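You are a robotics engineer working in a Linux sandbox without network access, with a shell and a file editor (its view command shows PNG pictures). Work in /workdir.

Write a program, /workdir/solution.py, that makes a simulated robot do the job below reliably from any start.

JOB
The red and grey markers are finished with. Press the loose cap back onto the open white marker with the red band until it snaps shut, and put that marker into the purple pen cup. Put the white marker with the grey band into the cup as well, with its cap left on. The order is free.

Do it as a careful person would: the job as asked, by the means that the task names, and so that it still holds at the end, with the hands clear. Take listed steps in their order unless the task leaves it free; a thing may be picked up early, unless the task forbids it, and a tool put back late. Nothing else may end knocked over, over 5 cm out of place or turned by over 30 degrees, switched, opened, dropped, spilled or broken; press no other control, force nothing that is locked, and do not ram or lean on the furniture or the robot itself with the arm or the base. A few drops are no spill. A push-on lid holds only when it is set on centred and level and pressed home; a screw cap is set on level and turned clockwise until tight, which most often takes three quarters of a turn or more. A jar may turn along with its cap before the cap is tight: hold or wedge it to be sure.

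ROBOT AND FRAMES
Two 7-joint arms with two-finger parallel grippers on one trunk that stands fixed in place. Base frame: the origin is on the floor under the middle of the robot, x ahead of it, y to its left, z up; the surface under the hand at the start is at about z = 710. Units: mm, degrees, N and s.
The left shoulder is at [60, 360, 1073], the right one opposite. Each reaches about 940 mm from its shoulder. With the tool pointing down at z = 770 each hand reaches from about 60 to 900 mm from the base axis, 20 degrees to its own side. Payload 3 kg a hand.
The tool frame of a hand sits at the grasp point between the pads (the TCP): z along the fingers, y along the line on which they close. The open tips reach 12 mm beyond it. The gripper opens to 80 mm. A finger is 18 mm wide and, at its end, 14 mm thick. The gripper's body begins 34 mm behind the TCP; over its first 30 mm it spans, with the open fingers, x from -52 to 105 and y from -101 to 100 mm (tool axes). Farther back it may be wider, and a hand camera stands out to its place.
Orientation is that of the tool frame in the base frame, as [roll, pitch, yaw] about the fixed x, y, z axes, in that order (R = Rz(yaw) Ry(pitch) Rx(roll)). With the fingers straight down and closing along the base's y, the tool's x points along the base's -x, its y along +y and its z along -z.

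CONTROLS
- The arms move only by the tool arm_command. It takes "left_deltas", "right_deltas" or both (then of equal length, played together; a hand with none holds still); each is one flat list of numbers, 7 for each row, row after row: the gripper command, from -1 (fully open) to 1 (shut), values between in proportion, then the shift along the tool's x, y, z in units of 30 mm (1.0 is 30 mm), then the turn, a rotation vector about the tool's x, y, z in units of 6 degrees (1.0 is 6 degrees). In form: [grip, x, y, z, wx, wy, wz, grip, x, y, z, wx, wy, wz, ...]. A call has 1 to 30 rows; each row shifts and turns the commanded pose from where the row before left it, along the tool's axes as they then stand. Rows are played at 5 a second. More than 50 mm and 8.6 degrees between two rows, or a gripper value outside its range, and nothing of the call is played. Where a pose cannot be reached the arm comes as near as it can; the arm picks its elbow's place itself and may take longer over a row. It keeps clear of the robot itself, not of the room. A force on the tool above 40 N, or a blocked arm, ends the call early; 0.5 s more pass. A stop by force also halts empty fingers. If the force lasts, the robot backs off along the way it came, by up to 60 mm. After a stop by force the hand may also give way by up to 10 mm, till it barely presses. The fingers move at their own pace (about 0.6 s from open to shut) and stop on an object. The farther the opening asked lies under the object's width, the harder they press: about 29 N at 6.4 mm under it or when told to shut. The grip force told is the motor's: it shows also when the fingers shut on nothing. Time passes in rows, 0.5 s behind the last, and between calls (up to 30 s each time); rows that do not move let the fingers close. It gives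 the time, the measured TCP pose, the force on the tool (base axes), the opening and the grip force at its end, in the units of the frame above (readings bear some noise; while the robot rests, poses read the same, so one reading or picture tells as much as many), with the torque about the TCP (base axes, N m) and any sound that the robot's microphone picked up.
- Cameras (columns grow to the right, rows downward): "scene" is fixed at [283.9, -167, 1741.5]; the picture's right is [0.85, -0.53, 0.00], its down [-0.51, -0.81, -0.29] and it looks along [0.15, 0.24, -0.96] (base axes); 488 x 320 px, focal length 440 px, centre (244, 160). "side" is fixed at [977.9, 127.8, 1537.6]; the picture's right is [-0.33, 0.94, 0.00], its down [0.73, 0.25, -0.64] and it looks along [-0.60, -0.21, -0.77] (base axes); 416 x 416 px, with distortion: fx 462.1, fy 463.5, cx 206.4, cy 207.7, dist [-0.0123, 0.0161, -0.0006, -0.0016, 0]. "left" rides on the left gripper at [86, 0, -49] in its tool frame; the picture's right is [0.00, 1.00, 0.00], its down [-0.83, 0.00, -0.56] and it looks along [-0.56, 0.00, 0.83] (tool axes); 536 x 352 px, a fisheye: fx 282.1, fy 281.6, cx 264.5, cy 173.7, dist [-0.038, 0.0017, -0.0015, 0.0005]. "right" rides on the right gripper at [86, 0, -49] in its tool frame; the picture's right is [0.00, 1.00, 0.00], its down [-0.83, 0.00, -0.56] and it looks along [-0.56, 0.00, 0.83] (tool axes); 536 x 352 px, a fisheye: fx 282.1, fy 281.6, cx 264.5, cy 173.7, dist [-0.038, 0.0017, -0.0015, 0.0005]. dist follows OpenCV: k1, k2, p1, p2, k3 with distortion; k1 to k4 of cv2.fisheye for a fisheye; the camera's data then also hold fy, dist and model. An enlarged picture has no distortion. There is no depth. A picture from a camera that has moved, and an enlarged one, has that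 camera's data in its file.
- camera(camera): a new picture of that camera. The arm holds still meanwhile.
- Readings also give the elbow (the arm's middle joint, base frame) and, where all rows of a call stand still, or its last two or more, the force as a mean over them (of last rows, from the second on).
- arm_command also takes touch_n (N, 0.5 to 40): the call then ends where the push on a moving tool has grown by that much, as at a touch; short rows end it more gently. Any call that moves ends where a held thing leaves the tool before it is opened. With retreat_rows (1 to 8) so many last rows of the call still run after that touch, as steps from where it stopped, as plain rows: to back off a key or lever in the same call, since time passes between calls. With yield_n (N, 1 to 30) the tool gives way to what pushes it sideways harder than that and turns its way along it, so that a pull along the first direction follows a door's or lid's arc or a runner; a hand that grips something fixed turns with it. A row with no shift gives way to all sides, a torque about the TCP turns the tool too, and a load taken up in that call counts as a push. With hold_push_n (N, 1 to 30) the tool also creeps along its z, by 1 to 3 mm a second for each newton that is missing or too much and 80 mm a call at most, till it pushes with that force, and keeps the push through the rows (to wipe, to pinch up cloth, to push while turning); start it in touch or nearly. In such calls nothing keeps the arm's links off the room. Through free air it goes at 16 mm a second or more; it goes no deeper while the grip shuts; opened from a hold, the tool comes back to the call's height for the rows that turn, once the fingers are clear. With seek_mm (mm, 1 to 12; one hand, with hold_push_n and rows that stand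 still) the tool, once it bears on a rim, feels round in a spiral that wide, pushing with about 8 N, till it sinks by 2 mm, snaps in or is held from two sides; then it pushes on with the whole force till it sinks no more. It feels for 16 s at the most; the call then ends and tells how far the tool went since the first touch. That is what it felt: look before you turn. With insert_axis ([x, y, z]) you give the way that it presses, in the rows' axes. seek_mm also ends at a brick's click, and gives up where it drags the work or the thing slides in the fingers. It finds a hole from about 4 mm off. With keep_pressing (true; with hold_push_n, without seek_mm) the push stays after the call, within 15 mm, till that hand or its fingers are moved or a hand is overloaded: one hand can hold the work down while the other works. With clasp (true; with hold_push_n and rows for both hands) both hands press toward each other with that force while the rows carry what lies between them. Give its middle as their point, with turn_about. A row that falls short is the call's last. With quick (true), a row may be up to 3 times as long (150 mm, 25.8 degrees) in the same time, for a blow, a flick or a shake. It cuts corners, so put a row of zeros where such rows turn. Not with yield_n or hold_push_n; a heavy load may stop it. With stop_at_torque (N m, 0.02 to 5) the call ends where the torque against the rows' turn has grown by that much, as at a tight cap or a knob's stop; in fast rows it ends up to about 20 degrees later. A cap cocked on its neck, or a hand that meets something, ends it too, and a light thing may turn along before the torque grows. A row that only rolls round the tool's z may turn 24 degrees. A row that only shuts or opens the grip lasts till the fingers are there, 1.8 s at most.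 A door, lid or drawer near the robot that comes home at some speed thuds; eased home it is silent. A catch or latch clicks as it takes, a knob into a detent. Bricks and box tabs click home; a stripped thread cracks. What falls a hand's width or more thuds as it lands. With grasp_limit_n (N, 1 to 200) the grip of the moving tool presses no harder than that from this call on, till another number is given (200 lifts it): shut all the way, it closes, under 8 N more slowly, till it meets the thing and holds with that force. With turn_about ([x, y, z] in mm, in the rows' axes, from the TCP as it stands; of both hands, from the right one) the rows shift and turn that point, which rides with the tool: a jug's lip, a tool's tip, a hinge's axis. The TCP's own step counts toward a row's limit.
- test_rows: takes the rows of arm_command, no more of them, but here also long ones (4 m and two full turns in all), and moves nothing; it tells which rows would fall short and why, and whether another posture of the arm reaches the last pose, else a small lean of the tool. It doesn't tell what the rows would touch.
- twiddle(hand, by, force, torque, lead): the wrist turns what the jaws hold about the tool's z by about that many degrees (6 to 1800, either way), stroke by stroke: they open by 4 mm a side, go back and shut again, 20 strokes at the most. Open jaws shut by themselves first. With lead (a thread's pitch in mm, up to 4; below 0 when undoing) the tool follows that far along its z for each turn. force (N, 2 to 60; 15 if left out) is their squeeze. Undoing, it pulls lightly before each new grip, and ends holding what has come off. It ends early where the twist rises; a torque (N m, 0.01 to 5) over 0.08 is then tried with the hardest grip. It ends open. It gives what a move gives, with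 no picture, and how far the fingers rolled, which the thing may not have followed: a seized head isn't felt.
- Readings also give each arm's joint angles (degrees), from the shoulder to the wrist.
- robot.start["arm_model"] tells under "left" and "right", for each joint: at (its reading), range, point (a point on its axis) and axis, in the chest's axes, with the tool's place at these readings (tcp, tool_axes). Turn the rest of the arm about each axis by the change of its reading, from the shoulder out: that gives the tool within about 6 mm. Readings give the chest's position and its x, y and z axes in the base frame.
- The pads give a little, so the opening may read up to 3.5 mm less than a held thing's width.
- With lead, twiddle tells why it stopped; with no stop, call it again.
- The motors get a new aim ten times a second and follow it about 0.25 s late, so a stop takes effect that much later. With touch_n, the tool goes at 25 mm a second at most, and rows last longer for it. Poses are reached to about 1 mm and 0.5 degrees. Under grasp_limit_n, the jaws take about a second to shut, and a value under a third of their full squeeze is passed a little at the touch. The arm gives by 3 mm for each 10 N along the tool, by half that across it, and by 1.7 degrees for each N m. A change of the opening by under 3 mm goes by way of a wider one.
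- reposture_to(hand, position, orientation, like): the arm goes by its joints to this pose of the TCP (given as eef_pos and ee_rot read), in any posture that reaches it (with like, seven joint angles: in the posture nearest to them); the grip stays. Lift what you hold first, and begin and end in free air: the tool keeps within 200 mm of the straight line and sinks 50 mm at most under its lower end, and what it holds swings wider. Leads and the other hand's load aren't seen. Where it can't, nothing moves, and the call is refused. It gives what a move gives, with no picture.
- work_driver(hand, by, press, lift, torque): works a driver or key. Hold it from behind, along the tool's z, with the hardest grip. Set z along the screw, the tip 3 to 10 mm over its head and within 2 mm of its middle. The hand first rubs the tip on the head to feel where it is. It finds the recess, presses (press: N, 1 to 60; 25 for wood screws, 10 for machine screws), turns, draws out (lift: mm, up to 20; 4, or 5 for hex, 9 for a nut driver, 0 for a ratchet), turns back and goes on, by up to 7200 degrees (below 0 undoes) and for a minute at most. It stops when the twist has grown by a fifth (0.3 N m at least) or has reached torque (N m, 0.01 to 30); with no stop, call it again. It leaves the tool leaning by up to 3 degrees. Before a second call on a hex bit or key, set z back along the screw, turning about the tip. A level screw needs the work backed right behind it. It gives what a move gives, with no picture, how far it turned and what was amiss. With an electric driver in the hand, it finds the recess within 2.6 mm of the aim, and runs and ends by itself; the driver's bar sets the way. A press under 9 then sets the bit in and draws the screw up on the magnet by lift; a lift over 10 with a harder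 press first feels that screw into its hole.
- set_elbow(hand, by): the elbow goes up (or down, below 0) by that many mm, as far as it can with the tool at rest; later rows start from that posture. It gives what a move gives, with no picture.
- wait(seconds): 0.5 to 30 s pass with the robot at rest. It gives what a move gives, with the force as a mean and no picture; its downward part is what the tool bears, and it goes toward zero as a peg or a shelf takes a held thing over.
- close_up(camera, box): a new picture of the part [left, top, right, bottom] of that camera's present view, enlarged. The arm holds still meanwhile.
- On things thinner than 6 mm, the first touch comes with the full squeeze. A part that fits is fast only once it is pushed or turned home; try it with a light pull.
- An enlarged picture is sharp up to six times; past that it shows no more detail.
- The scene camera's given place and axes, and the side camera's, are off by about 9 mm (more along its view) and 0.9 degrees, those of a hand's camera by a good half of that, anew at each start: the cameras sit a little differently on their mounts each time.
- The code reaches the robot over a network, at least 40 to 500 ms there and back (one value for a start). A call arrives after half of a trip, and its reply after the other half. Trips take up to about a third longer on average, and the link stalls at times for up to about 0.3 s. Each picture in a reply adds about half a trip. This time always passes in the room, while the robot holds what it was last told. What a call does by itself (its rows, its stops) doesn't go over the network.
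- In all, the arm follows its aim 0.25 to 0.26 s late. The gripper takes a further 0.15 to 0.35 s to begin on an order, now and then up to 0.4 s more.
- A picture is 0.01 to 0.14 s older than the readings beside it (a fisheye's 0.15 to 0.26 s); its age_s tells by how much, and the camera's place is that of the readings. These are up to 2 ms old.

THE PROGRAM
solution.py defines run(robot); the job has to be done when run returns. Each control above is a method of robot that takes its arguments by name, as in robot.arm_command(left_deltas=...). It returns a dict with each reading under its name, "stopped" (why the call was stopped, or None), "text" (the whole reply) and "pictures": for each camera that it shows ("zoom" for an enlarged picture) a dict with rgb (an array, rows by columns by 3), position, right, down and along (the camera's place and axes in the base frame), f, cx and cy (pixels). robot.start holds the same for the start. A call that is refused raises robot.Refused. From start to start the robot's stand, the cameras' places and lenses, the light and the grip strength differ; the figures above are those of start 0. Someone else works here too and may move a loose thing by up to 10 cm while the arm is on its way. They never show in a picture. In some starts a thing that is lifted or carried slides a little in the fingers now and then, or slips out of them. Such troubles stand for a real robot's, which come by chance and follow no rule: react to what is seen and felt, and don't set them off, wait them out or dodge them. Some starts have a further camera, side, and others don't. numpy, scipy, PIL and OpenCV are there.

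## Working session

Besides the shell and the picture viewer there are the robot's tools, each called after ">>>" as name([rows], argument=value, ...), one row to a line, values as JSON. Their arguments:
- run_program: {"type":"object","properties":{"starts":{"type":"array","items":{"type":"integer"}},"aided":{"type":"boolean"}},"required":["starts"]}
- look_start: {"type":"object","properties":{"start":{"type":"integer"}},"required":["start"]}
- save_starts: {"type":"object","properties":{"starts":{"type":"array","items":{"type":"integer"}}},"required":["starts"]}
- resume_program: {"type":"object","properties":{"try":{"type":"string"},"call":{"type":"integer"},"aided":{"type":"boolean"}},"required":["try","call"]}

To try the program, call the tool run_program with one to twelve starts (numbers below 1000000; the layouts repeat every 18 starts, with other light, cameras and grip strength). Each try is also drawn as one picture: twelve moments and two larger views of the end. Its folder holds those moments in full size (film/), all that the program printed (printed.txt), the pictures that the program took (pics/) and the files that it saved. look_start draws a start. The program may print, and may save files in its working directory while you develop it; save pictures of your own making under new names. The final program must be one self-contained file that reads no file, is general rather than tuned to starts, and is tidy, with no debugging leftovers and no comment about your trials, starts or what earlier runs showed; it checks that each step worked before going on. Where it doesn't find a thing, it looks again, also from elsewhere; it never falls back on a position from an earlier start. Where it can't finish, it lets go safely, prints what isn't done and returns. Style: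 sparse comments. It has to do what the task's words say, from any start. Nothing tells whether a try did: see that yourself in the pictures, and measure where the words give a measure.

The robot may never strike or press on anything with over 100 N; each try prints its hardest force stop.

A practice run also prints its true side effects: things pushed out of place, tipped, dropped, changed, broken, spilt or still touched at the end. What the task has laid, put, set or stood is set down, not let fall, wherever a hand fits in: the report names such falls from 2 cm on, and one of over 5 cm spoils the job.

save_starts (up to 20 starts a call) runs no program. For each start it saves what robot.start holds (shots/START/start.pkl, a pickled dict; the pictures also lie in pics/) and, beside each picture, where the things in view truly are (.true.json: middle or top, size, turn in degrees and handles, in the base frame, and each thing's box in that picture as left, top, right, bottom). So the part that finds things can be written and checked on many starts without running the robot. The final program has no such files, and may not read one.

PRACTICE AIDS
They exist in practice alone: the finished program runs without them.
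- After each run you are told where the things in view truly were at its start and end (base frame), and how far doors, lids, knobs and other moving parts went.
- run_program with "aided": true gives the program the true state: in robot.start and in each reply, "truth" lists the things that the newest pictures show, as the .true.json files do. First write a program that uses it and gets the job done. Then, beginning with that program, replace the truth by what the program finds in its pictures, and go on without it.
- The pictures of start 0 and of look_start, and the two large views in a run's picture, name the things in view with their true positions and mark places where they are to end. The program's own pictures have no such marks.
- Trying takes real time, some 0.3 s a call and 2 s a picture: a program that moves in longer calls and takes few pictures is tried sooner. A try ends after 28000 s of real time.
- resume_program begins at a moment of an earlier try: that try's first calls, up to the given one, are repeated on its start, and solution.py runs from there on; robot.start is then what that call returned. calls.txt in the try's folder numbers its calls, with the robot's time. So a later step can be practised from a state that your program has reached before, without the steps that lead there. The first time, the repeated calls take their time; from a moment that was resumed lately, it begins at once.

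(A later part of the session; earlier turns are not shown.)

View /workdir/v/a.png

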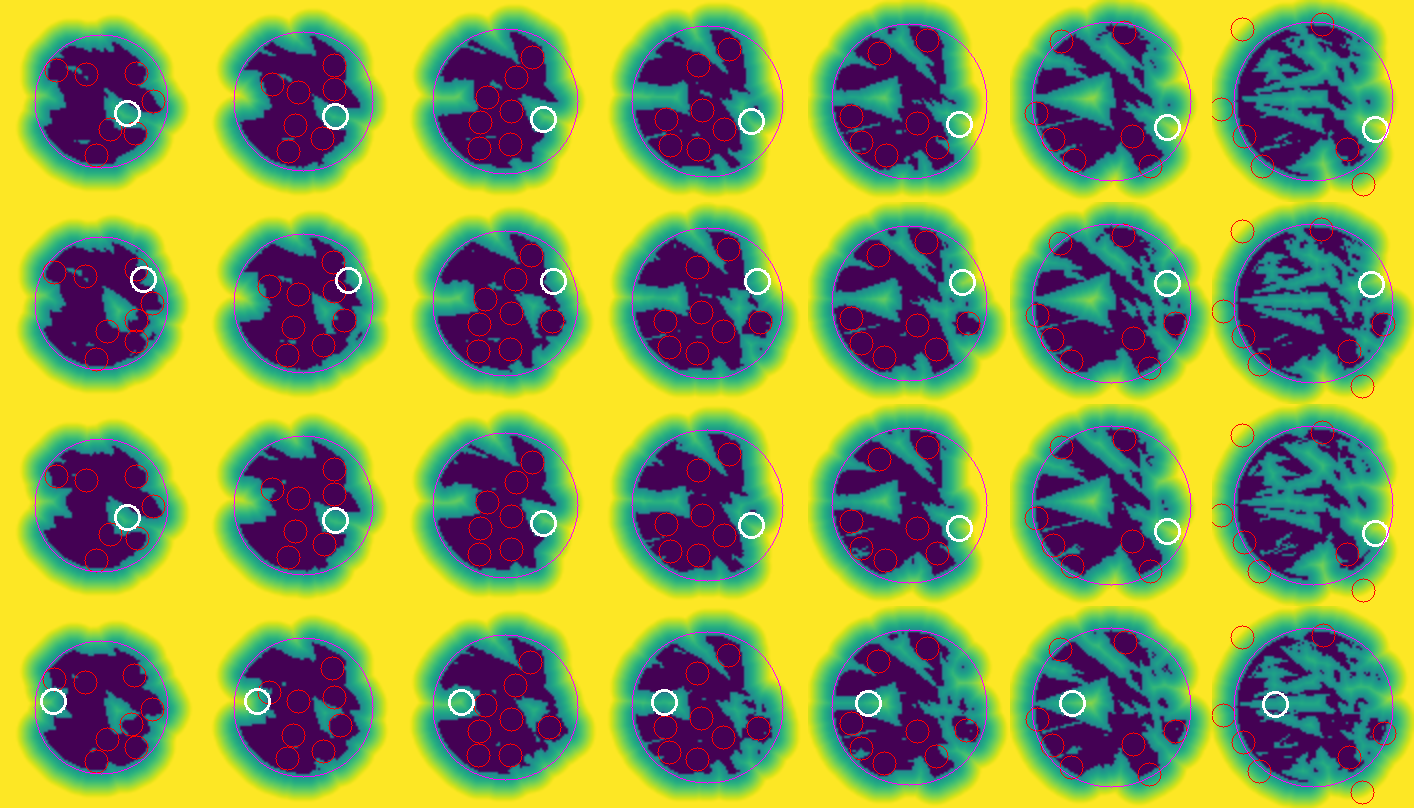

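```bash
cd /workdir/dev; wc -l *.py; cat a_head.py b1_cal.py
```

```text
  134 a_head.py
   51 b1_cal.py
  165 b2_rod.py
   89 b3_cup.py
   78 base.py
  118 c_arm.py
   50 cal0.py
  231 core.py
   32 cupgeo.py
   88 d1.py
   33 d2.py
   18 data.py
   24 geo.py
   16 mont.py
   30 p1.py
   37 p2.py
   27 p3.py
   46 p4.py
   55 p5.py
   93 p6.py
    8 runwrap.py
   13 show.py
   19 slips.py
   40 spy.py
   10 summ.py
   14 t1.py
   11 t10.py
   33 t11.py
   15 t2.py
   25 t3.py
   33 t4.py
   21 t5.py
   20 t6.py
   15 t7.py
   15 t8.py
   24 t9.py
 1731 total
"""Cap the open red marker, then stand it and the grey marker in the purple pen cup."""
import itertools
from functools import cached_property
from typing import NamedTuple

import cv2
import numpy as np
from scipy import ndimage
from scipy.optimize import least_squares
from scipy.spatial.transform import Rotation

UP = np.array([0.0, 0.0, 1.0])

# Marker profile in mm along its axis, counted from the middle of the open marker.
TAIL, BODY, BAND, MOUTH, NIB, CAP_TOP = -64.0, -55.0, 27.0, 40.0, 59.5, 70.0
RADIUS = 6.2
CAP_LENGTH = CAP_TOP - MOUTH
SPAN = {'open': (TAIL, -TAIL), 'red': (TAIL, CAP_TOP), 'grey': (TAIL, CAP_TOP), 'cap': (MOUTH, CAP_TOP)}
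MIDDLE = {'open': 0.0, 'red': 0.0, 'grey': 0.0, 'cap': (MOUTH + CAP_TOP) / 2}

CUP_HEIGHT, CUP_RADIUS, CUP_FLOOR = 98.0, 43.0, 3.0
CUP_INNER_LOW, CUP_INNER_HIGH = 33.0, 40.0
LEVELS = np.arange(10.0, 131, 10)

CELL = 4
TABLE_GRID = np.stack(np.mgrid[200:950:CELL, -650:650:CELL, 0:1], -1)[:, :, 0].astype(float)

FINGERTIP = 12.0
CAMERA_AT = np.array([86.0, 0.0, -49.0])
CAMERA_ALONG = np.array([-0.5627, 0.0, 0.8267])


class Setback(Exception):
    """A step did not work; the job goes on from a fresh look."""


def unit(v):
    return np.asarray(v, float) / np.linalg.norm(v, axis=-1, keepdims=True)


def heading(deg):
    return np.array([np.cos(np.radians(deg)), np.sin(np.radians(deg)), 0.0])


def bearing(v):
    return np.degrees(np.arctan2(v[1], v[0]))


def wrap(deg, period=360.0):
    return (deg + period / 2) % period - period / 2


def within_reach(points):
    return (points[..., 0] > 150) & (np.hypot(points[..., 0] - 60, abs(points[..., 1]) - 200) < 860)


def turn(rotvec):
    return Rotation.from_rotvec(rotvec).as_matrix()


def swing(a, b):
    """Rotation vector of the shortest turn from direction a to direction b."""
    axis = np.cross(a, b)
    return axis / (np.linalg.norm(axis) + 1e-12) * np.arctan2(np.linalg.norm(axis), a @ b)


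def down(yaw, pitch=0.0):
    """Fingers down, the camera looking toward yaw; pitch swings the fingers that way."""
    return Rotation.from_euler('yz', [180 - pitch, yaw], degrees=True).as_matrix()


def frame(z, x):
    z = unit(z)
    x = unit(x - z * (z @ x))
    return np.column_stack([x, np.cross(z, x), z])


def lean_and_yaw(R):
    lean = swing(-UP, R[:, 2])
    return lean, bearing(-turn(-lean) @ R[:, 0])


class Picture:
    """An image with its camera; mount is the camera's offset (shift, turn) in its own axes."""

    def __init__(self, data, mount=np.zeros(6)):
        self.data = data
        self.rgb = np.asarray(data['rgb'])
        self.size = np.array(self.rgb.shape[1::-1])
        self.focal = np.array([data['f'], data.get('fy', data['f'])])
        self.centre = np.array([data['cx'], data['cy']]) - 0.5
        self.fisheye = data.get('model') == 'fisheye'
        axes = np.column_stack([data['right'], data['down'], data['along']])
        self.eye = data['position'] + axes @ mount[:3]
        self.axes = axes @ turn(mount[3:])

    @cached_property
    def logs(self):
        return np.log(cv2.GaussianBlur(self.rgb.astype(np.float32), (0, 0), 0.7 if self.fisheye else 1.2) + 10)

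    @cached_property
    def neutral(self):
        return np.median(self.logs.reshape(-1, 3), axis=0)

    def project(self, points):
        q = (np.asarray(points, float) - self.eye) @ self.axes
        if not self.fisheye:
            return self.centre + self.focal * q[..., :2] / np.maximum(q[..., 2:], 1e-3)
        r = np.linalg.norm(q[..., :2], axis=-1, keepdims=True) + 1e-9
        angle = np.minimum(np.arctan2(r, q[..., 2:]), 1.5)
        bent = angle * np.polyval([*self.data['dist'][::-1], 1.0], angle ** 2)
        return self.centre + self.focal * q[..., :2] * bent / r

    def rays(self, pixels):
        q = (np.asarray(pixels, float) - self.centre) / self.focal
        if self.fisheye:
            flat = cv2.fisheye.undistortPoints(q.reshape(-1, 1, 2), np.eye(3), np.asarray(self.data['dist']))
            q = flat.reshape(q.shape)
        return unit(np.concatenate([q, np.ones_like(q[..., :1])], -1)) @ self.axes.T

    def on_plane(self, pixels, point, normal=UP):
        rays = self.rays(pixels)
        return self.eye + rays * ((point - self.eye) @ normal / (rays @ normal))[..., None]

    def shows(self, points, margin=0):
        pixels = self.project(points)
        return ((pixels >= margin) & (pixels <= self.size - 1 - margin)).all(-1)

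    def sample(self, points, image=None):
        """The image's values, by default the log colours, where a 2-D array of points appears."""
        pixels = self.project(points).astype(np.float32)
        image = self.logs if image is None else image
        return np.concatenate([cv2.remap(image, pixels[i:i + 30000], None, cv2.INTER_LINEAR,
                                         borderMode=cv2.BORDER_REPLICATE) for i in range(0, len(pixels), 30000)])


def meeting(eye_a, rays_a, eye_b, rays_b):
    """Where pairs of rays pass closest, and by how much they miss each other."""
    normal = np.cross(rays_a, rays_b)
    size = np.linalg.norm(normal, axis=-1) + 1e-9
    along = (np.cross(eye_b - eye_a, rays_b) * normal).sum(-1) / size ** 2
    return eye_a + rays_a * along[..., None], normal @ (eye_b - eye_a) / size


def fit_mounts(views, table):
    """Both hand cameras' offsets and the table's height, from (hand, picture) views of one patch."""
    sift = cv2.SIFT_create(1200, contrastThreshold=0.015)
    features = [sift.detectAndCompute(cv2.cvtColor(view.rgb, cv2.COLOR_RGB2GRAY), None) for _, view in views]
    pairs = []
    for i, j in itertools.combinations(range(len(views)), 2):
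        if min(len(features[i][0]), len(features[j][0])) < 20:
            continue
        found = cv2.BFMatcher().knnMatch(features[i][1], features[j][1], k=2)
        both = np.array([[features[i][0][m.queryIdx].pt, features[j][0][m.trainIdx].pt]
                         for m, second in found if m.distance < 0.72 * second.distance])
        if len(both) > 15:
            shift = views[i][1].on_plane(both[:, 0], UP * table) - views[j][1].on_plane(both[:, 1], UP * table)
            both = both[np.linalg.norm(shift - np.median(shift, axis=0), axis=1) < 5.0]
        if len(both) > 15:
            pairs.append((i, j, both[::len(both) // 150 + 1]))
    if len(pairs) <= len(views):
        return None
    spread = np.array([5.0, 5.0, 5.0, 0.01, 0.01, 0.01])
    jitter = np.array([0.15, 0.15, 0.15, 3e-4, 3e-4, 3e-4])

    def crossings(x):
        x = x.reshape(-1, 6)
        cameras = [Picture(view.data, x[hand] * spread + x[2 + k] * jitter) for k, (hand, view) in enumerate(views)]
        points, misses = [], []
        for i, j, both in pairs:
            a, b = cameras[i], cameras[j]
            met, miss = meeting(a.eye, a.rays(both[:, 0]), b.eye, b.rays(both[:, 1]))
            points.append(met)
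            misses.append(miss / (np.linalg.norm(met - a.eye, axis=1) + np.linalg.norm(met - b.eye, axis=1)) / 2e-4)
        return np.concatenate(points), np.concatenate(misses)

    def residuals(x):
        misses = crossings(x)[1]
        return np.r_[misses / (1 + misses ** 2) ** 0.25, x]

    x = least_squares(residuals, np.zeros(6 * len(views) + 12), max_nfev=20).x
    points, misses = crossings(x)
    if np.median(abs(misses)) > 3.0:
        return None
    return x[:12].reshape(2, 6) * spread, np.percentile(points[abs(misses) < 3.0, 2], 25)
```

```bash
cd /workdir/dev; cat b2_rod.py b3_cup.py
```

```text
class Rod(NamedTuple):
    """The 'open' or capped 'red' marker, the 'grey' one or the 'cap'; axis points to the nib or cap top."""
    kind: str
    at: np.ndarray
    axis: np.ndarray
    score: float = 0.0

    def point(self, mark):
        return self.at + np.multiply.outer(mark, self.axis)

    @property
    def middle(self):
        return self.point(MIDDLE[self.kind])

    @property
    def ends(self):
        return self.point(SPAN[self.kind])

    def carried(self, p, R):
        return self._replace(at=p + R @ self.at, axis=R @ self.axis)


def redness(logs):
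    return logs[..., 0] - logs[..., 1:].max(-1)


def soft(x, half):
    return x / (abs(x) + half)


def traits(picture, kind, at, axis):
    """How strongly the outline, the ends, the coloured part and the white show at each pose."""
    first, last = SPAN[kind]
    sight = picture.eye - at - axis * MIDDLE[kind]
    facing = (unit(sight) * axis).sum(1, keepdims=True)
    near = unit(unit(sight) - axis * facing)
    across = np.cross(axis, near)
    gap = max(1.2, 1.1 * np.median(np.linalg.norm(sight, axis=1)) / picture.focal[0])

    def look(marks, side=0.0, lift=RADIUS):
        line = (at + across * side + near * lift)[:, None]
        return picture.sample(line + axis[:, None] * np.asarray(marks, float)[:, None])

    def step(a, b):
        return soft(np.linalg.norm(a - b, axis=-1), 0.2)

    def end(mark, sign):
        lift = -np.sign(facing * sign) * (RADIUS - 1)
        return step(look([mark + sign * gap, mark + sign * 2 * gap], lift=lift).mean(1),
                    look([mark - sign * gap, mark - sign * 2 * gap], lift=lift).mean(1))

    marks = np.linspace(max(first, BODY) + 2, (MOUTH if kind == 'open' else last) - 3, 8 if kind == 'cap' else 28)
    sides, around = [], 0.0
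    for sign in (-1, 1):
        inner, outer = (look(marks, sign * (RADIUS + d), 0.0).reshape(len(at), -1, 4, 3).mean(2) for d in (-gap, gap))
        sides.append(step(inner, outer).mean(1))
        around = around + outer.mean((1, 2)) / 2
    outline = (sides[0] + sides[1]) / 4 + np.sqrt(sides[0] * sides[1]) / 2
    ends = end(first, -1) if kind == 'open' else (end(first, -1) + end(last, 1)) / 2

    def face(marks):
        return np.stack([look(marks, side, 5.0) for side in (-3.0, 0.0, 3.0)])

    if kind == 'cap':
        white = face(marks[:6])
        ring = [(np.cos(a), np.sin(a)) for a in np.radians(np.arange(0, 360, 60))]
        inner, outer = (np.mean([np.clip(redness(look([CAP_TOP - 1], r * c, r * s)[:, 0]), 0, 0.8) for c, s in ring], 0)
                        for r in (3.0, 8.5))
        colour = np.where(facing[:, 0] > 0.1, inner - outer, 0.0) / 0.8
    else:
        white = face(marks if kind == 'grey' else marks[(marks < BAND - 4) | (marks > MOUTH + 4)])
        flank = np.array([1.0, 3.0, 5.0])
        band, before, after = face(np.linspace(BAND + 1, MOUTH - 1, 6)), face(BAND - flank), face(MOUTH + flank)
        if kind == 'grey':
            band, before, after = (part.mean((0, 2, 3)) for part in (band, before, after))
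            body = white[:, :, marks < BAND].mean(3).max(0).mean(1)
            colour = soft(np.minimum(after, body) - band, 0.2) * 0.7 + soft(before - band, 0.2) * 0.3
        else:
            band, before, after = (np.clip(redness(part), 0, 0.9).mean((0, 2)) for part in (band, before, after))
            colour = (band - (before + after) / 2) / 0.9
            if kind == 'open':
                nib = [np.clip(redness(look(NIB + flank / 2 - 1.5, side, 0.0)), 0, 0.9).mean(1) for side in (-3, -1, 1, 3)]
                colour = colour + (nib[1] + nib[2] - nib[0] - nib[3]) / 3
    usual = np.median(white, axis=(0, 2))
    blotch = np.sort(np.ptp(white - usual[:, None], axis=-1).mean(0), axis=1)[:, -2:].mean(1)
    stain = np.maximum(blotch - 0.12, 0) + np.maximum(np.ptp(usual - picture.neutral, axis=1) - 0.2, 0)
    dull = np.maximum(around + 0.1 - white.mean(3).max(0).mean(1), 0)
    return outline, ends, colour, np.minimum(stain, 0.4), np.minimum(dull, 0.4)


def likeness(pictures, kind, at, axis, strict=True):
    """Score of each pose; strict also asks for a clean white that stands out from the ground."""
    total = 0.0
    for picture in pictures:
        outline, ends, colour, stain, dull = traits(picture, kind, at, axis)
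        total = total + outline + 0.3 * ends + 0.6 * colour - strict * 2.0 * (stain + dull)
    return total / len(pictures)


def refine(pictures, rod, normal, shift, angle, strict=True):
    """The best pose within about shift mm and angle degrees of the rod, in the plane with that normal."""
    pivot = MIDDLE[rod.kind]
    along = rod.axis if abs(rod.axis @ normal) < 0.5 else heading(0)
    aside = np.cross(normal, along)
    while True:
        count = int(np.clip(shift / 1.5, 2, 10))
        turns = np.linspace(-angle, angle, 2 * int(np.clip(np.ceil(angle / 2), 0, 5)) + 1)
        a, b, c = (g.reshape(-1, 1) for g in np.meshgrid(*[np.linspace(-shift, shift, 2 * count + 1)] * 2, turns))
        axis = Rotation.from_rotvec(c * normal, degrees=True).apply(rod.axis)
        at = rod.middle + a * along + b * aside - axis * pivot
        scores = likeness(pictures, rod.kind, at, axis, strict)
        best = np.argmax(scores)
        rod = Rod(rod.kind, at[best], axis[best], scores[best])
        if shift < 0.6:
            return rod
        shift, angle = shift / count, angle / 2.2


def red_spots(picture):
    """Pixel centres and areas of the strongly red patches."""
    _, _, stats, centres = cv2.connectedComponentsWithStats((redness(picture.logs) > 0.45).astype(np.uint8))
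    return centres[1:], stats[1:, cv2.CC_STAT_AREA]


def guesses(picture, kind, table):
    """Poses worth scoring: beside straight edges for the grey marker, around red patches otherwise."""
    level = UP * (table + RADIUS)
    poses = []
    if kind == 'grey':
        grey = picture.logs.mean(2)
        grey = np.clip((grey - np.median(grey)) * 130 + 128, 0, 255).astype(np.uint8)
        lines = cv2.createLineSegmentDetector().detect(grey)[0]
        for a, b in picture.on_plane(lines.reshape(-1, 2, 2), level) if lines is not None else []:
            if 25 < np.linalg.norm(b - a) < 150:
                for axis in (unit(b - a), unit(a - b)):
                    poses += [((a + b) / 2 + np.cross(UP, axis) * side - axis * mark, axis)
                              for side in (-RADIUS, RADIUS) for mark in np.arange(TAIL + 10, CAP_TOP - 10, 3)]
        return poses
    for pixel, area in zip(*red_spots(picture)):
        spot = picture.on_plane(pixel, level + UP * (0 if kind == 'cap' else 4))
        if 12 < area * (np.linalg.norm(spot - picture.eye) / picture.focal[0]) ** 2 < 450:
            mark = CAP_TOP - 1 if kind == 'cap' else (BAND + MOUTH) / 2
            poses += [(spot * [1, 1, 0] + level - heading(a) * mark, heading(a)) for a in range(0, 360, 4)]
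            if kind == 'cap':
                poses.append((picture.on_plane(pixel, UP * (table + CAP_LENGTH - 1)) - UP * mark, UP))
    return poses


def find_rods(picture, kind, table):
    """The likeliest places of such a thing on the table, best first."""
    poses = np.reshape(guesses(picture, kind, table), (-1, 2, 3))
    middles = poses[:, 0] + poses[:, 1] * MIDDLE[kind]
    wanted = within_reach(middles)
    for mark in SPAN[kind]:
        wanted &= picture.shows(poses[:, 0] + poses[:, 1] * mark)
    poses, middles, rods = poses[wanted], middles[wanted], []
    scores = likeness([picture], kind, poses[:, 0], poses[:, 1]) if len(poses) else np.zeros(0)
    while len(rods) < 6 and len(poses) and scores.max() > 0.1:
        best = np.argmax(scores)
        axis = poses[best, 1]
        rods.append(refine([picture], Rod(kind, *poses[best]), UP, 3.0, 0.0 if axis[2] else 4.0))
        scores[(np.linalg.norm(middles - middles[best], axis=1) < 12) & (poses[:, 1] @ axis > 0.8)] = 0
    return sorted(rods, key=lambda rod: -rod.score)


def purple(picture):
    logs = picture.logs - picture.neutral
    return np.minimum(logs[..., 0], logs[..., 2] + 0.25) - logs[..., 1]


def circle(radius, count):
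    return radius * np.array([heading(a) for a in np.arange(count) * 360 / count])


def fit_cup(pictures, guess, shift):
    """The middle of the cup's base near the guess, and how clearly its rim shows there."""
    masks = [np.clip(purple(picture), 0, 0.6) / 0.6 for picture in pictures]
    while True:
        steps = np.linspace(-shift, shift, 17)
        places = guess + np.array(list(itertools.product(steps, steps, [0.0])))
        gap = max(1.2, shift / 8)
        scores = np.mean([sign * picture.sample(places[:, None] + circle(CUP_RADIUS - sign * gap, 72) + UP * CUP_HEIGHT,
                                                mask).mean(1)
                          for picture, mask in zip(pictures, masks) for sign in (1, -1)], 0) * 2
        guess, shift = places[np.argmax(scores)], shift / 4
        if shift < 1:
            return guess, scores.max()


def cup_guesses(picture, table):
    """Places for the cup's base, the most purple first."""
    ground = TABLE_GRID + UP * table
    middles = ground + UP * CUP_HEIGHT / 2
    density = picture.sample(middles, np.clip(purple(picture) - 0.15, 0, 0.3)) * picture.shows(middles)
    density = ndimage.gaussian_filter(density, 25 / CELL) * within_reach(ground)
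    peaks = np.where(density == ndimage.maximum_filter(density, 100 // CELL), density, 0).ravel()
    return [ground.reshape(-1, 3)[i] for i in np.argsort(-peaks)[:3] if peaks[i] > 0.02]


def inner_radius(height):
    return np.interp(height, [0, CUP_HEIGHT], [CUP_INNER_LOW, CUP_INNER_HIGH])


def cup_room(pictures, base):
    """For each level, mm by mm, the distance to the nearest thing standing in the cup.

    A point is free if some picture shows the cup's purple behind it.
    """
    grid = np.stack(np.meshgrid(LEVELS, *[np.arange(-50.0, 51)] * 2, indexing='ij'), -1)[..., [1, 2, 0]]
    free = np.linalg.norm(grid[..., :2], axis=-1) > inner_radius(grid[..., 2]) - 2
    for picture in pictures:
        shade = (picture.logs - picture.neutral).mean(2)
        mask = (purple(picture) > np.interp(shade, [-1.0, -0.5], [0.17, 0.55])).astype(np.uint8)
        hole = int(5 * picture.focal[0] / np.linalg.norm(picture.eye - base)) | 1
        mask = cv2.morphologyEx(mask, cv2.MORPH_OPEN, np.ones((3, 3)))
        mask = cv2.morphologyEx(mask, cv2.MORPH_CLOSE, cv2.getStructuringElement(cv2.MORPH_ELLIPSE, (hole, hole)))
        seen = picture.sample(base + grid.reshape(len(LEVELS), -1, 3), mask).reshape(free.shape) > 0
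        eye = picture.eye - base
        at_rim = grid + (eye - grid) * (CUP_HEIGHT - grid[..., 2:]) / (eye[2] - grid[..., 2:])
        free |= seen & ((grid[..., 2] > CUP_HEIGHT) | (np.linalg.norm(at_rim[..., :2], axis=-1) < CUP_INNER_HIGH))
    return np.array([ndimage.distance_transform_edt(level) - ndimage.distance_transform_edt(~level) for level in free])


def channels(room):
    """Straight ways down to the cup's floor: their feet, their points at the rim, and their merit."""
    feet = np.array([(x, y, CUP_FLOOR) for x in range(-24, 25, 3) for y in range(-24, 25, 3) if np.hypot(x, y) < 25])
    rims = np.concatenate([circle(r, 72) for r in (14, 20, 25, 29)]) + UP * CUP_HEIGHT
    feet, rims = np.repeat(feet, len(rims), 0), np.tile(rims, (len(feet), 1))
    slope = (rims - feet) / (CUP_HEIGHT - CUP_FLOOR)
    outward = (slope * unit(rims * [1, 1, 0])).sum(1)
    sideways = np.linalg.norm(slope[:, :2] - outward[:, None] * unit(rims[:, :2]), axis=1)
    merit = 12 * np.minimum(outward, 0.16) - 4 * sideways - 30 * np.maximum(np.hypot(outward, sideways) - 0.25, 0)
    for level, distances in zip(LEVELS, room):
        cells = np.round(feet + slope * (level - CUP_FLOOR))[:, :2].astype(int).clip(-50, 50) + 50
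        spare = distances[cells[:, 0], cells[:, 1]] - RADIUS
        merit += np.interp(level, [10, 50], [0.3, 1.0]) * np.interp(spare, [-16, 0, 3, 7], [-4, -0.5, 0, 0.15])
    return feet, rims, merit


def best_channel(room, failed, spare_another):
    """The best way in that is not near a failed one; optionally one that leaves room for a second marker."""
    feet, rims, merit = channels(room)

    def crowding(foot, rim):
        return np.maximum(22 - np.linalg.norm(rims - rim, axis=1), 0) + np.maximum(12 - np.linalg.norm(feet - foot, axis=1), 0) / 2

    for foot, rim in failed:
        merit = merit - np.maximum(crowding(foot, rim) - 14, 0)
    order = np.argsort(-merit)[:400:4]
    totals = [merit[i] + spare_another * np.max(merit - crowding(feet[i], rims[i])) for i in order]
    best = order[np.argmax(totals)]
    return feet[best], rims[best], merit[best]
```

```bash
cd /workdir/dev; cat c_arm.py spy.py runwrap.py d1.py
```

```text
class Arm:
    def __init__(self, robot, state, name):
        self.robot, self.state, self.name = robot, state, name
        self.side = 1 if name == 'left' else -1
        self.shoulder = np.array(state['chest position']) + robot.start['arm_model'][name]['point'][0]
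        self.lens = dict(robot.start['pictures'][name])
        self.mount = np.zeros(6)
        self.opening = 80.0
        self.yaw = 0.0
        self.heard = ''

    @property
    def p(self):
        return np.array(self.state[self.name + '_eef_pos'], float)

    @property
    def R(self):
        return Rotation.from_euler('xyz', self.state[self.name + '_ee_rot'], degrees=True).as_matrix()

    @property
    def width(self):
        return self.state[self.name + '_width']

    def holding(self):
        return self.opening == 0 and 7.0 < self.width < 16.0

    def note(self, reply):
        self.state.update(reply)
        self.heard += reply.get('heard', '')
        self.yaw += wrap(lean_and_yaw(self.R)[1] - self.yaw)
        return reply

    def force(self):
        return np.array(self.note(self.robot.wait(seconds=0.6))[self.name + '_mean force'])

    def wrist_turn(self, p, R):
        """How far the last joint would stand from the middle of its range, and the yaw it takes."""
        middle = bearing(p - self.shoulder) - 45 * self.side
        off = wrap(lean_and_yaw(R)[1] - middle)
        return abs(off), middle + off

    def rows(self, poses):
        rows, p, R = [], self.p, self.R
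        for q, Q in poses:
            spin = Rotation.from_matrix(R.T @ Q).as_rotvec(degrees=True)
            rows.append([1 - self.opening / 40, *(R.T @ (q - p) / 30), *(spin / 6)])
            p, R = q, Q
        return rows

    def play(self, poses, **options):
        """Run through the poses; True if nothing stopped the arm."""
        rows = self.rows(poses)
        for i in range(0, len(rows), 30):
            flat = [float(v) for row in rows[i:i + 30] for v in row]
            if self.note(self.robot.arm_command(**{self.name + '_deltas': flat}, **options))['stopped']:
                return False
        return True

    def path(self, corners, R, step=35.0):
        """Poses along the corners that end at rest, turning the way the wrist allows."""
        points = np.array([self.p, *corners], float)
        lean0, lean1 = lean_and_yaw(self.R)[0], lean_and_yaw(R)[0]
        spin = self.wrist_turn(points[-1], R)[1] - self.yaw
        if abs(wrap(spin)) < 45:
            spin = wrap(spin)
        legs = np.linalg.norm(np.diff(points, axis=0), axis=1) / step + 1e-6
        main = len(legs) // 2
        legs[main] = max(legs[main], (abs(spin) + np.degrees(np.linalg.norm(lean1 - lean0))) / 8.0)
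        marks = np.r_[0, np.cumsum(legs)]
        pace = np.r_[0.5, np.ones(int(marks[-1])), 0.5, 0.2]
        poses = []
        for t in np.cumsum(pace) / pace.sum() * marks[-1]:
            k = np.clip((t - marks[main]) / legs[main], 0, 1)
            place = np.array([np.interp(t, marks, axis) for axis in points.T])
            poses.append((place, turn(lean0 + k * (lean1 - lean0)) @ down(self.yaw + k * spin)))
        return poses

    def move(self, p, R=None, step=35.0, **options):
        return self.play(self.path([p], self.R if R is None else R, step), **options)

    def settle(self, p, R, tolerance=0.7, **options):
        for _ in range(3):
            if np.linalg.norm(p - self.p) > tolerance and not self.move(self.p + 0.8 * (p - self.p), R, 3.0, **options):
                return False
        return np.linalg.norm(p - self.p) < tolerance + 2.0

    def grip(self, opening):
        self.opening = opening
        for _ in range(3):
            self.play([(self.p, self.R)])
            if abs(self.width - opening) < 2.0 or (opening == 0 and self.width < 16.0):
                break

    def view(self, target, distance, R):
        """Where the TCP stands when the camera looks at the target."""
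        return target - R @ (CAMERA_ALONG * distance + CAMERA_AT)

    def camera(self):
        """The camera as it stands now, without a new image."""
        right, along = self.R[:, 1], self.R @ CAMERA_ALONG
        place = dict(position=self.p + self.R @ CAMERA_AT, right=right, down=np.cross(along, right), along=along)
        return Picture({**self.lens, **place}, self.mount)

    def picture(self):
        return Picture(self.note(self.robot.camera(camera=self.name))['pictures'][self.name], self.mount)

    def close_up(self, points, margin):
        """An enlarged picture of the points and margin mm around them."""
        camera = self.camera()
        points = np.atleast_2d(points)
        pixels = camera.project(points)
        pad = margin * camera.focal[0] / np.linalg.norm(points - camera.eye, axis=1).min()
        half = np.clip(np.ptp(pixels, axis=0).max() / 2 + pad, 40, camera.size.min() / 2 - 1)
        middle = np.clip((pixels.min(0) + pixels.max(0)) / 2, half, camera.size - half)
        box = [int(v) for v in (*(middle - half), *(middle + half))]
        return Picture(self.note(self.robot.close_up(camera=self.name, box=box))['pictures']['zoom'], self.mount)


import pickle as _pk, sys as _sys, time as _time
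class Spy:
    def __init__(self, robot):
        self._r = robot; self.start = robot.start; self.Refused = robot.Refused
        self.shots = []; self.f = open('log.txt', 'w'); self.n = 0; self.st = dict(robot.start)
    def log(self, *a):
        print(*a, file=self.f); self.f.flush()
    def save(self):
        _pk.dump(self.shots, open('shots.pkl', 'wb'))
    def __getattr__(self, name):
        fn = getattr(self._r, name)
        def call(**kw):
            rep = fn(**kw); self.n += 1; self.st.update(rep); st = self.st
            fr = _sys._getframe(1); stack = []
            while fr and len(stack) < 7:
                if fr.f_code.co_name not in ('play', 'note', '<listcomp>', '<module>', '<genexpr>'): stack.append(fr.f_code.co_name)
                fr = fr.f_back
            tag = '<'.join(stack[:4])
            h = kw.get('camera') or kw.get('hand') or ('left' if 'left_deltas' in kw else 'right' if 'right_deltas' in kw else None)
            extra = [l for l in rep['text'].split('\n') if not l.startswith(('left_', 'right_', 'time', 'chest', 'left joints', 'right joints', 'stops so', 'taken')) and 'times; it has' not in l]
            line = f"{self.n} {st['time']:.0f}s {name[:5]} {tag}"
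            if h in ('left', 'right'):
                line += f" {h[0]} {np.round(st[h + '_eef_pos']).astype(int).tolist()} w{st[h + '_width']}"
                if name == 'arm_command': line += f" F{st[h + '_force']} j{np.round(st[h + '_joint angles']).astype(int).tolist()}"
            if name == 'wait': line += f" L{rep['left_mean force']} R{rep['right_mean force']}"
            self.log(line, *[e[:170] for e in extra])
            poses = {a: (np.array(st[a + '_eef_pos']), Rotation.from_euler('xyz', st[a + '_ee_rot'], degrees=True).as_matrix(), st[a + '_width']) for a in ('left', 'right')}
            for c, p in rep.get('pictures', {}).items():
                self.shots.append(dict(p, tag=tag, cam=h, n=self.n, truth=rep.get('truth'), poses=poses))
            if name in ('arm_command', 'close_up', 'camera'):
                for t in rep.get('truth') or []:
                    if t['name'].startswith(('red', 'grey')):
                        for a, (p, R, w) in poses.items():
                            q = R.T @ (t['centre'] - p)
                            if 7 < w < 16 and abs(q[1]) < 8 and np.linalg.norm(q) < 90 and name != 'arm_command':
                                self.log('      INHAND', a[0], t['name'], np.round(q, 1).tolist(), 'tilt', t['tilt'])
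            return rep
        return call

def run(robot):
    robot = Spy(robot)
    try: job(robot)
    except Exception as e:
        import traceback; robot.log(traceback.format_exc()); print('EXC', e)
    robot.save()


def run(robot):
    robot = Spy(robot)
    try: job(robot)
    except Exception as e:
        import traceback; robot.log(traceback.format_exc()); print('EXC', e)
    robot.save()

def job(robot):
    state = dict(robot.start)
    L, R = Arm(robot, state, 'left'), Arm(robot, state, 'right')
    T = {}
    def P(n):
        for t in state.get('truth', []): T[t['name']] = np.array(t['centre'], float)
        return T[n]
    dy = np.array([0, P('pen cup')[1] - 161, 0]); P('red marker')
    def park(a): a.play(a.path([a.p * [1, 1, 0] + [0, 0, 1000], [520, 380 * a.side, 1000], [520, 380 * a.side, 1000]], down(0)))
    def survey(a):
        Q = down(0, -34); a.move(a.view(np.array([520, -60, 710.]), 380, Q), Q); a.picture()
    def cal(a, views):
        tg = np.array([445, -130, 710.]) + dy
        for yaw, pitch, d in views:
            Q = down(yaw, pitch); a.move(a.view(tg, d, Q), Q); a.close_up(tg, d * 0.42)
    def cupv(a):
        c = P('pen cup') * [1, 1, 0] + [0, 0, 770]; Q = down(0, -34)
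        for o in [(0, 0), (0, 55), (-40, 45), (40, 45), (0, 25)]:
            a.move(a.view(c + [*o, 0], 240, Q), Q); a.close_up(c, 68)
    park(L)
    survey(R)
    R.close_up(P('grey marker'), 90); R.close_up(np.array([620, 29, 725]) + dy, 40)
    cal(R, [(-60, -10, 260), (0, -40, 210), (80, -5, 260)])
    park(R)
    cal(L, [(-20, -10, 290), (-100, -25, 250)])
    cupv(L)
    park(L)
    def pick(a, name, hd):
        a.grip(32)
        m = P(name); a.move(m + [0, 0, 200], down(hd))
        a.move(m + [0, 0, 100], down(hd)); a.picture(); m = P(name)
        a.move(m + [0, 0, 45], down(hd)); a.picture(); m = P(name)
        a.move(m + [0, 0, 25], down(hd)); a.move(m + [0, 0, 12], down(hd), 4); a.move(m + [0, 0, 8], down(hd), 1.5, touch_n=4)
        a.grip(0); a.picture()
        held = a.R.T @ (m - a.p); held[1] = 0
        a.move(m + [0, 0, 170], step=20)
        return held
    def stage(a, held):
        Q = down(-90 * a.side, 45); M = np.array([650, 50 * a.side - 70, 835.])
        a.play(a.path([a.p, M + [0, 0, 60], M - Q @ held], Q)); a.picture()
        return a.p + a.R @ held, -a.R[:, 0]
    held = pick(R, 'red marker', 17.3); R.move([620, -300 + dy[1], 930])
    c = np.array([620, 29, 725.]) + dy
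    L.grip(32); L.move(c + [-20, 60, 170], down(0)); L.move(c + [0, 20, 80], down(0)); L.close_up(c, 30); c = P('red marker cap')
    L.move(c + [0, 0, 42], down(0)); L.close_up(c, 25)
    L.move(c + [0, 0, 30], down(0), 5); L.move(c + [0, 0, 8], down(0), 5); L.grip(0)
    inL = L.R.T @ (c - [0, 0, 15] - L.p); inL[1] = 0
    L.close_up(c, 25)
    L.move(c + [0, 0, 60], step=10); L.move(c + [0, 160, 220], step=20); L.close_up(L.p + L.R[:, 2] * 10, 25)
    M, u = stage(R, held)
    Q = frame(-u, np.array([-1., 0, 0]))
    L.move(M + u * 150 - Q @ inL, Q); L.move(M + u * 100 - Q @ inL, Q); L.move(M + u * 78 - Q @ inL, Q, 8)
    L.close_up([M + u * 20, L.p - L.R[:, 2] * 10], 10)
    L.move(M + u * 68 - Q @ inL, Q, 4); L.settle(M + u * 68 - Q @ inL, Q)
    R.close_up(M + u * 68, 10)
    L.move(M + u * 48 - Q @ inL, Q, 4, touch_n=5); L.move(M + u * 30 - Q @ inL, Q, 1.5, touch_n=9)
    L.move(L.p + u * 4, Q, 2)
    def letgo(H, T):
        H.grip(40); H.move(H.p - H.R[:, 2] * 70); H.close_up([M - u * 64, M + u * 70], 12); T.close_up([M - u * 64, M + u * 70], 12)
        park(H)
    def insert(a, bot, rim):
        C = P('pen cup') * [1, 1, 0]
        b = C + [*bot, 713]; d = unit(C + [*rim, 808] - b)
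        Q = frame(-d, -heading(bearing(rim) - 90))
        a.play(a.path([a.p * [1, 1, 0] + [0, 0, 1000], b + d * 285, b + d * 280], Q)); a.close_up([a.p, a.p - d * 280], 20)
        if not a.holding(): return
        a.settle(b + d * 275, Q)
        if a.move(b + d * 165, Q, 10, touch_n=4): a.move(b + d * 128, Q, 3, touch_n=3)
        a.grip(22); a.move(a.p + d * 60, step=8)
    letgo(R, L)
    insert(L, (8, 16), (10, 31))
    cupv(L)
    L.move([400, 200, 1000], down(0))
    M, u = stage(L, pick(L, 'grey marker', -89))
    R.grip(32); Q = frame(-u, np.array([-1., 0, 0]))
    R.move(M + u * 150, Q); R.move(M + u * 100, Q, 10); R.close_up([M, M + u * 70], 20)
    R.move(M + u * 63, Q, 5); R.settle(M + u * 63, Q); R.grip(0)
    letgo(L, R)
    insert(R, (-8, 18), (-15, 29))
    Q = down(0, -34); c = P('pen cup'); R.move(R.view(c, 260, Q), Q); R.close_up(c, 68)
```

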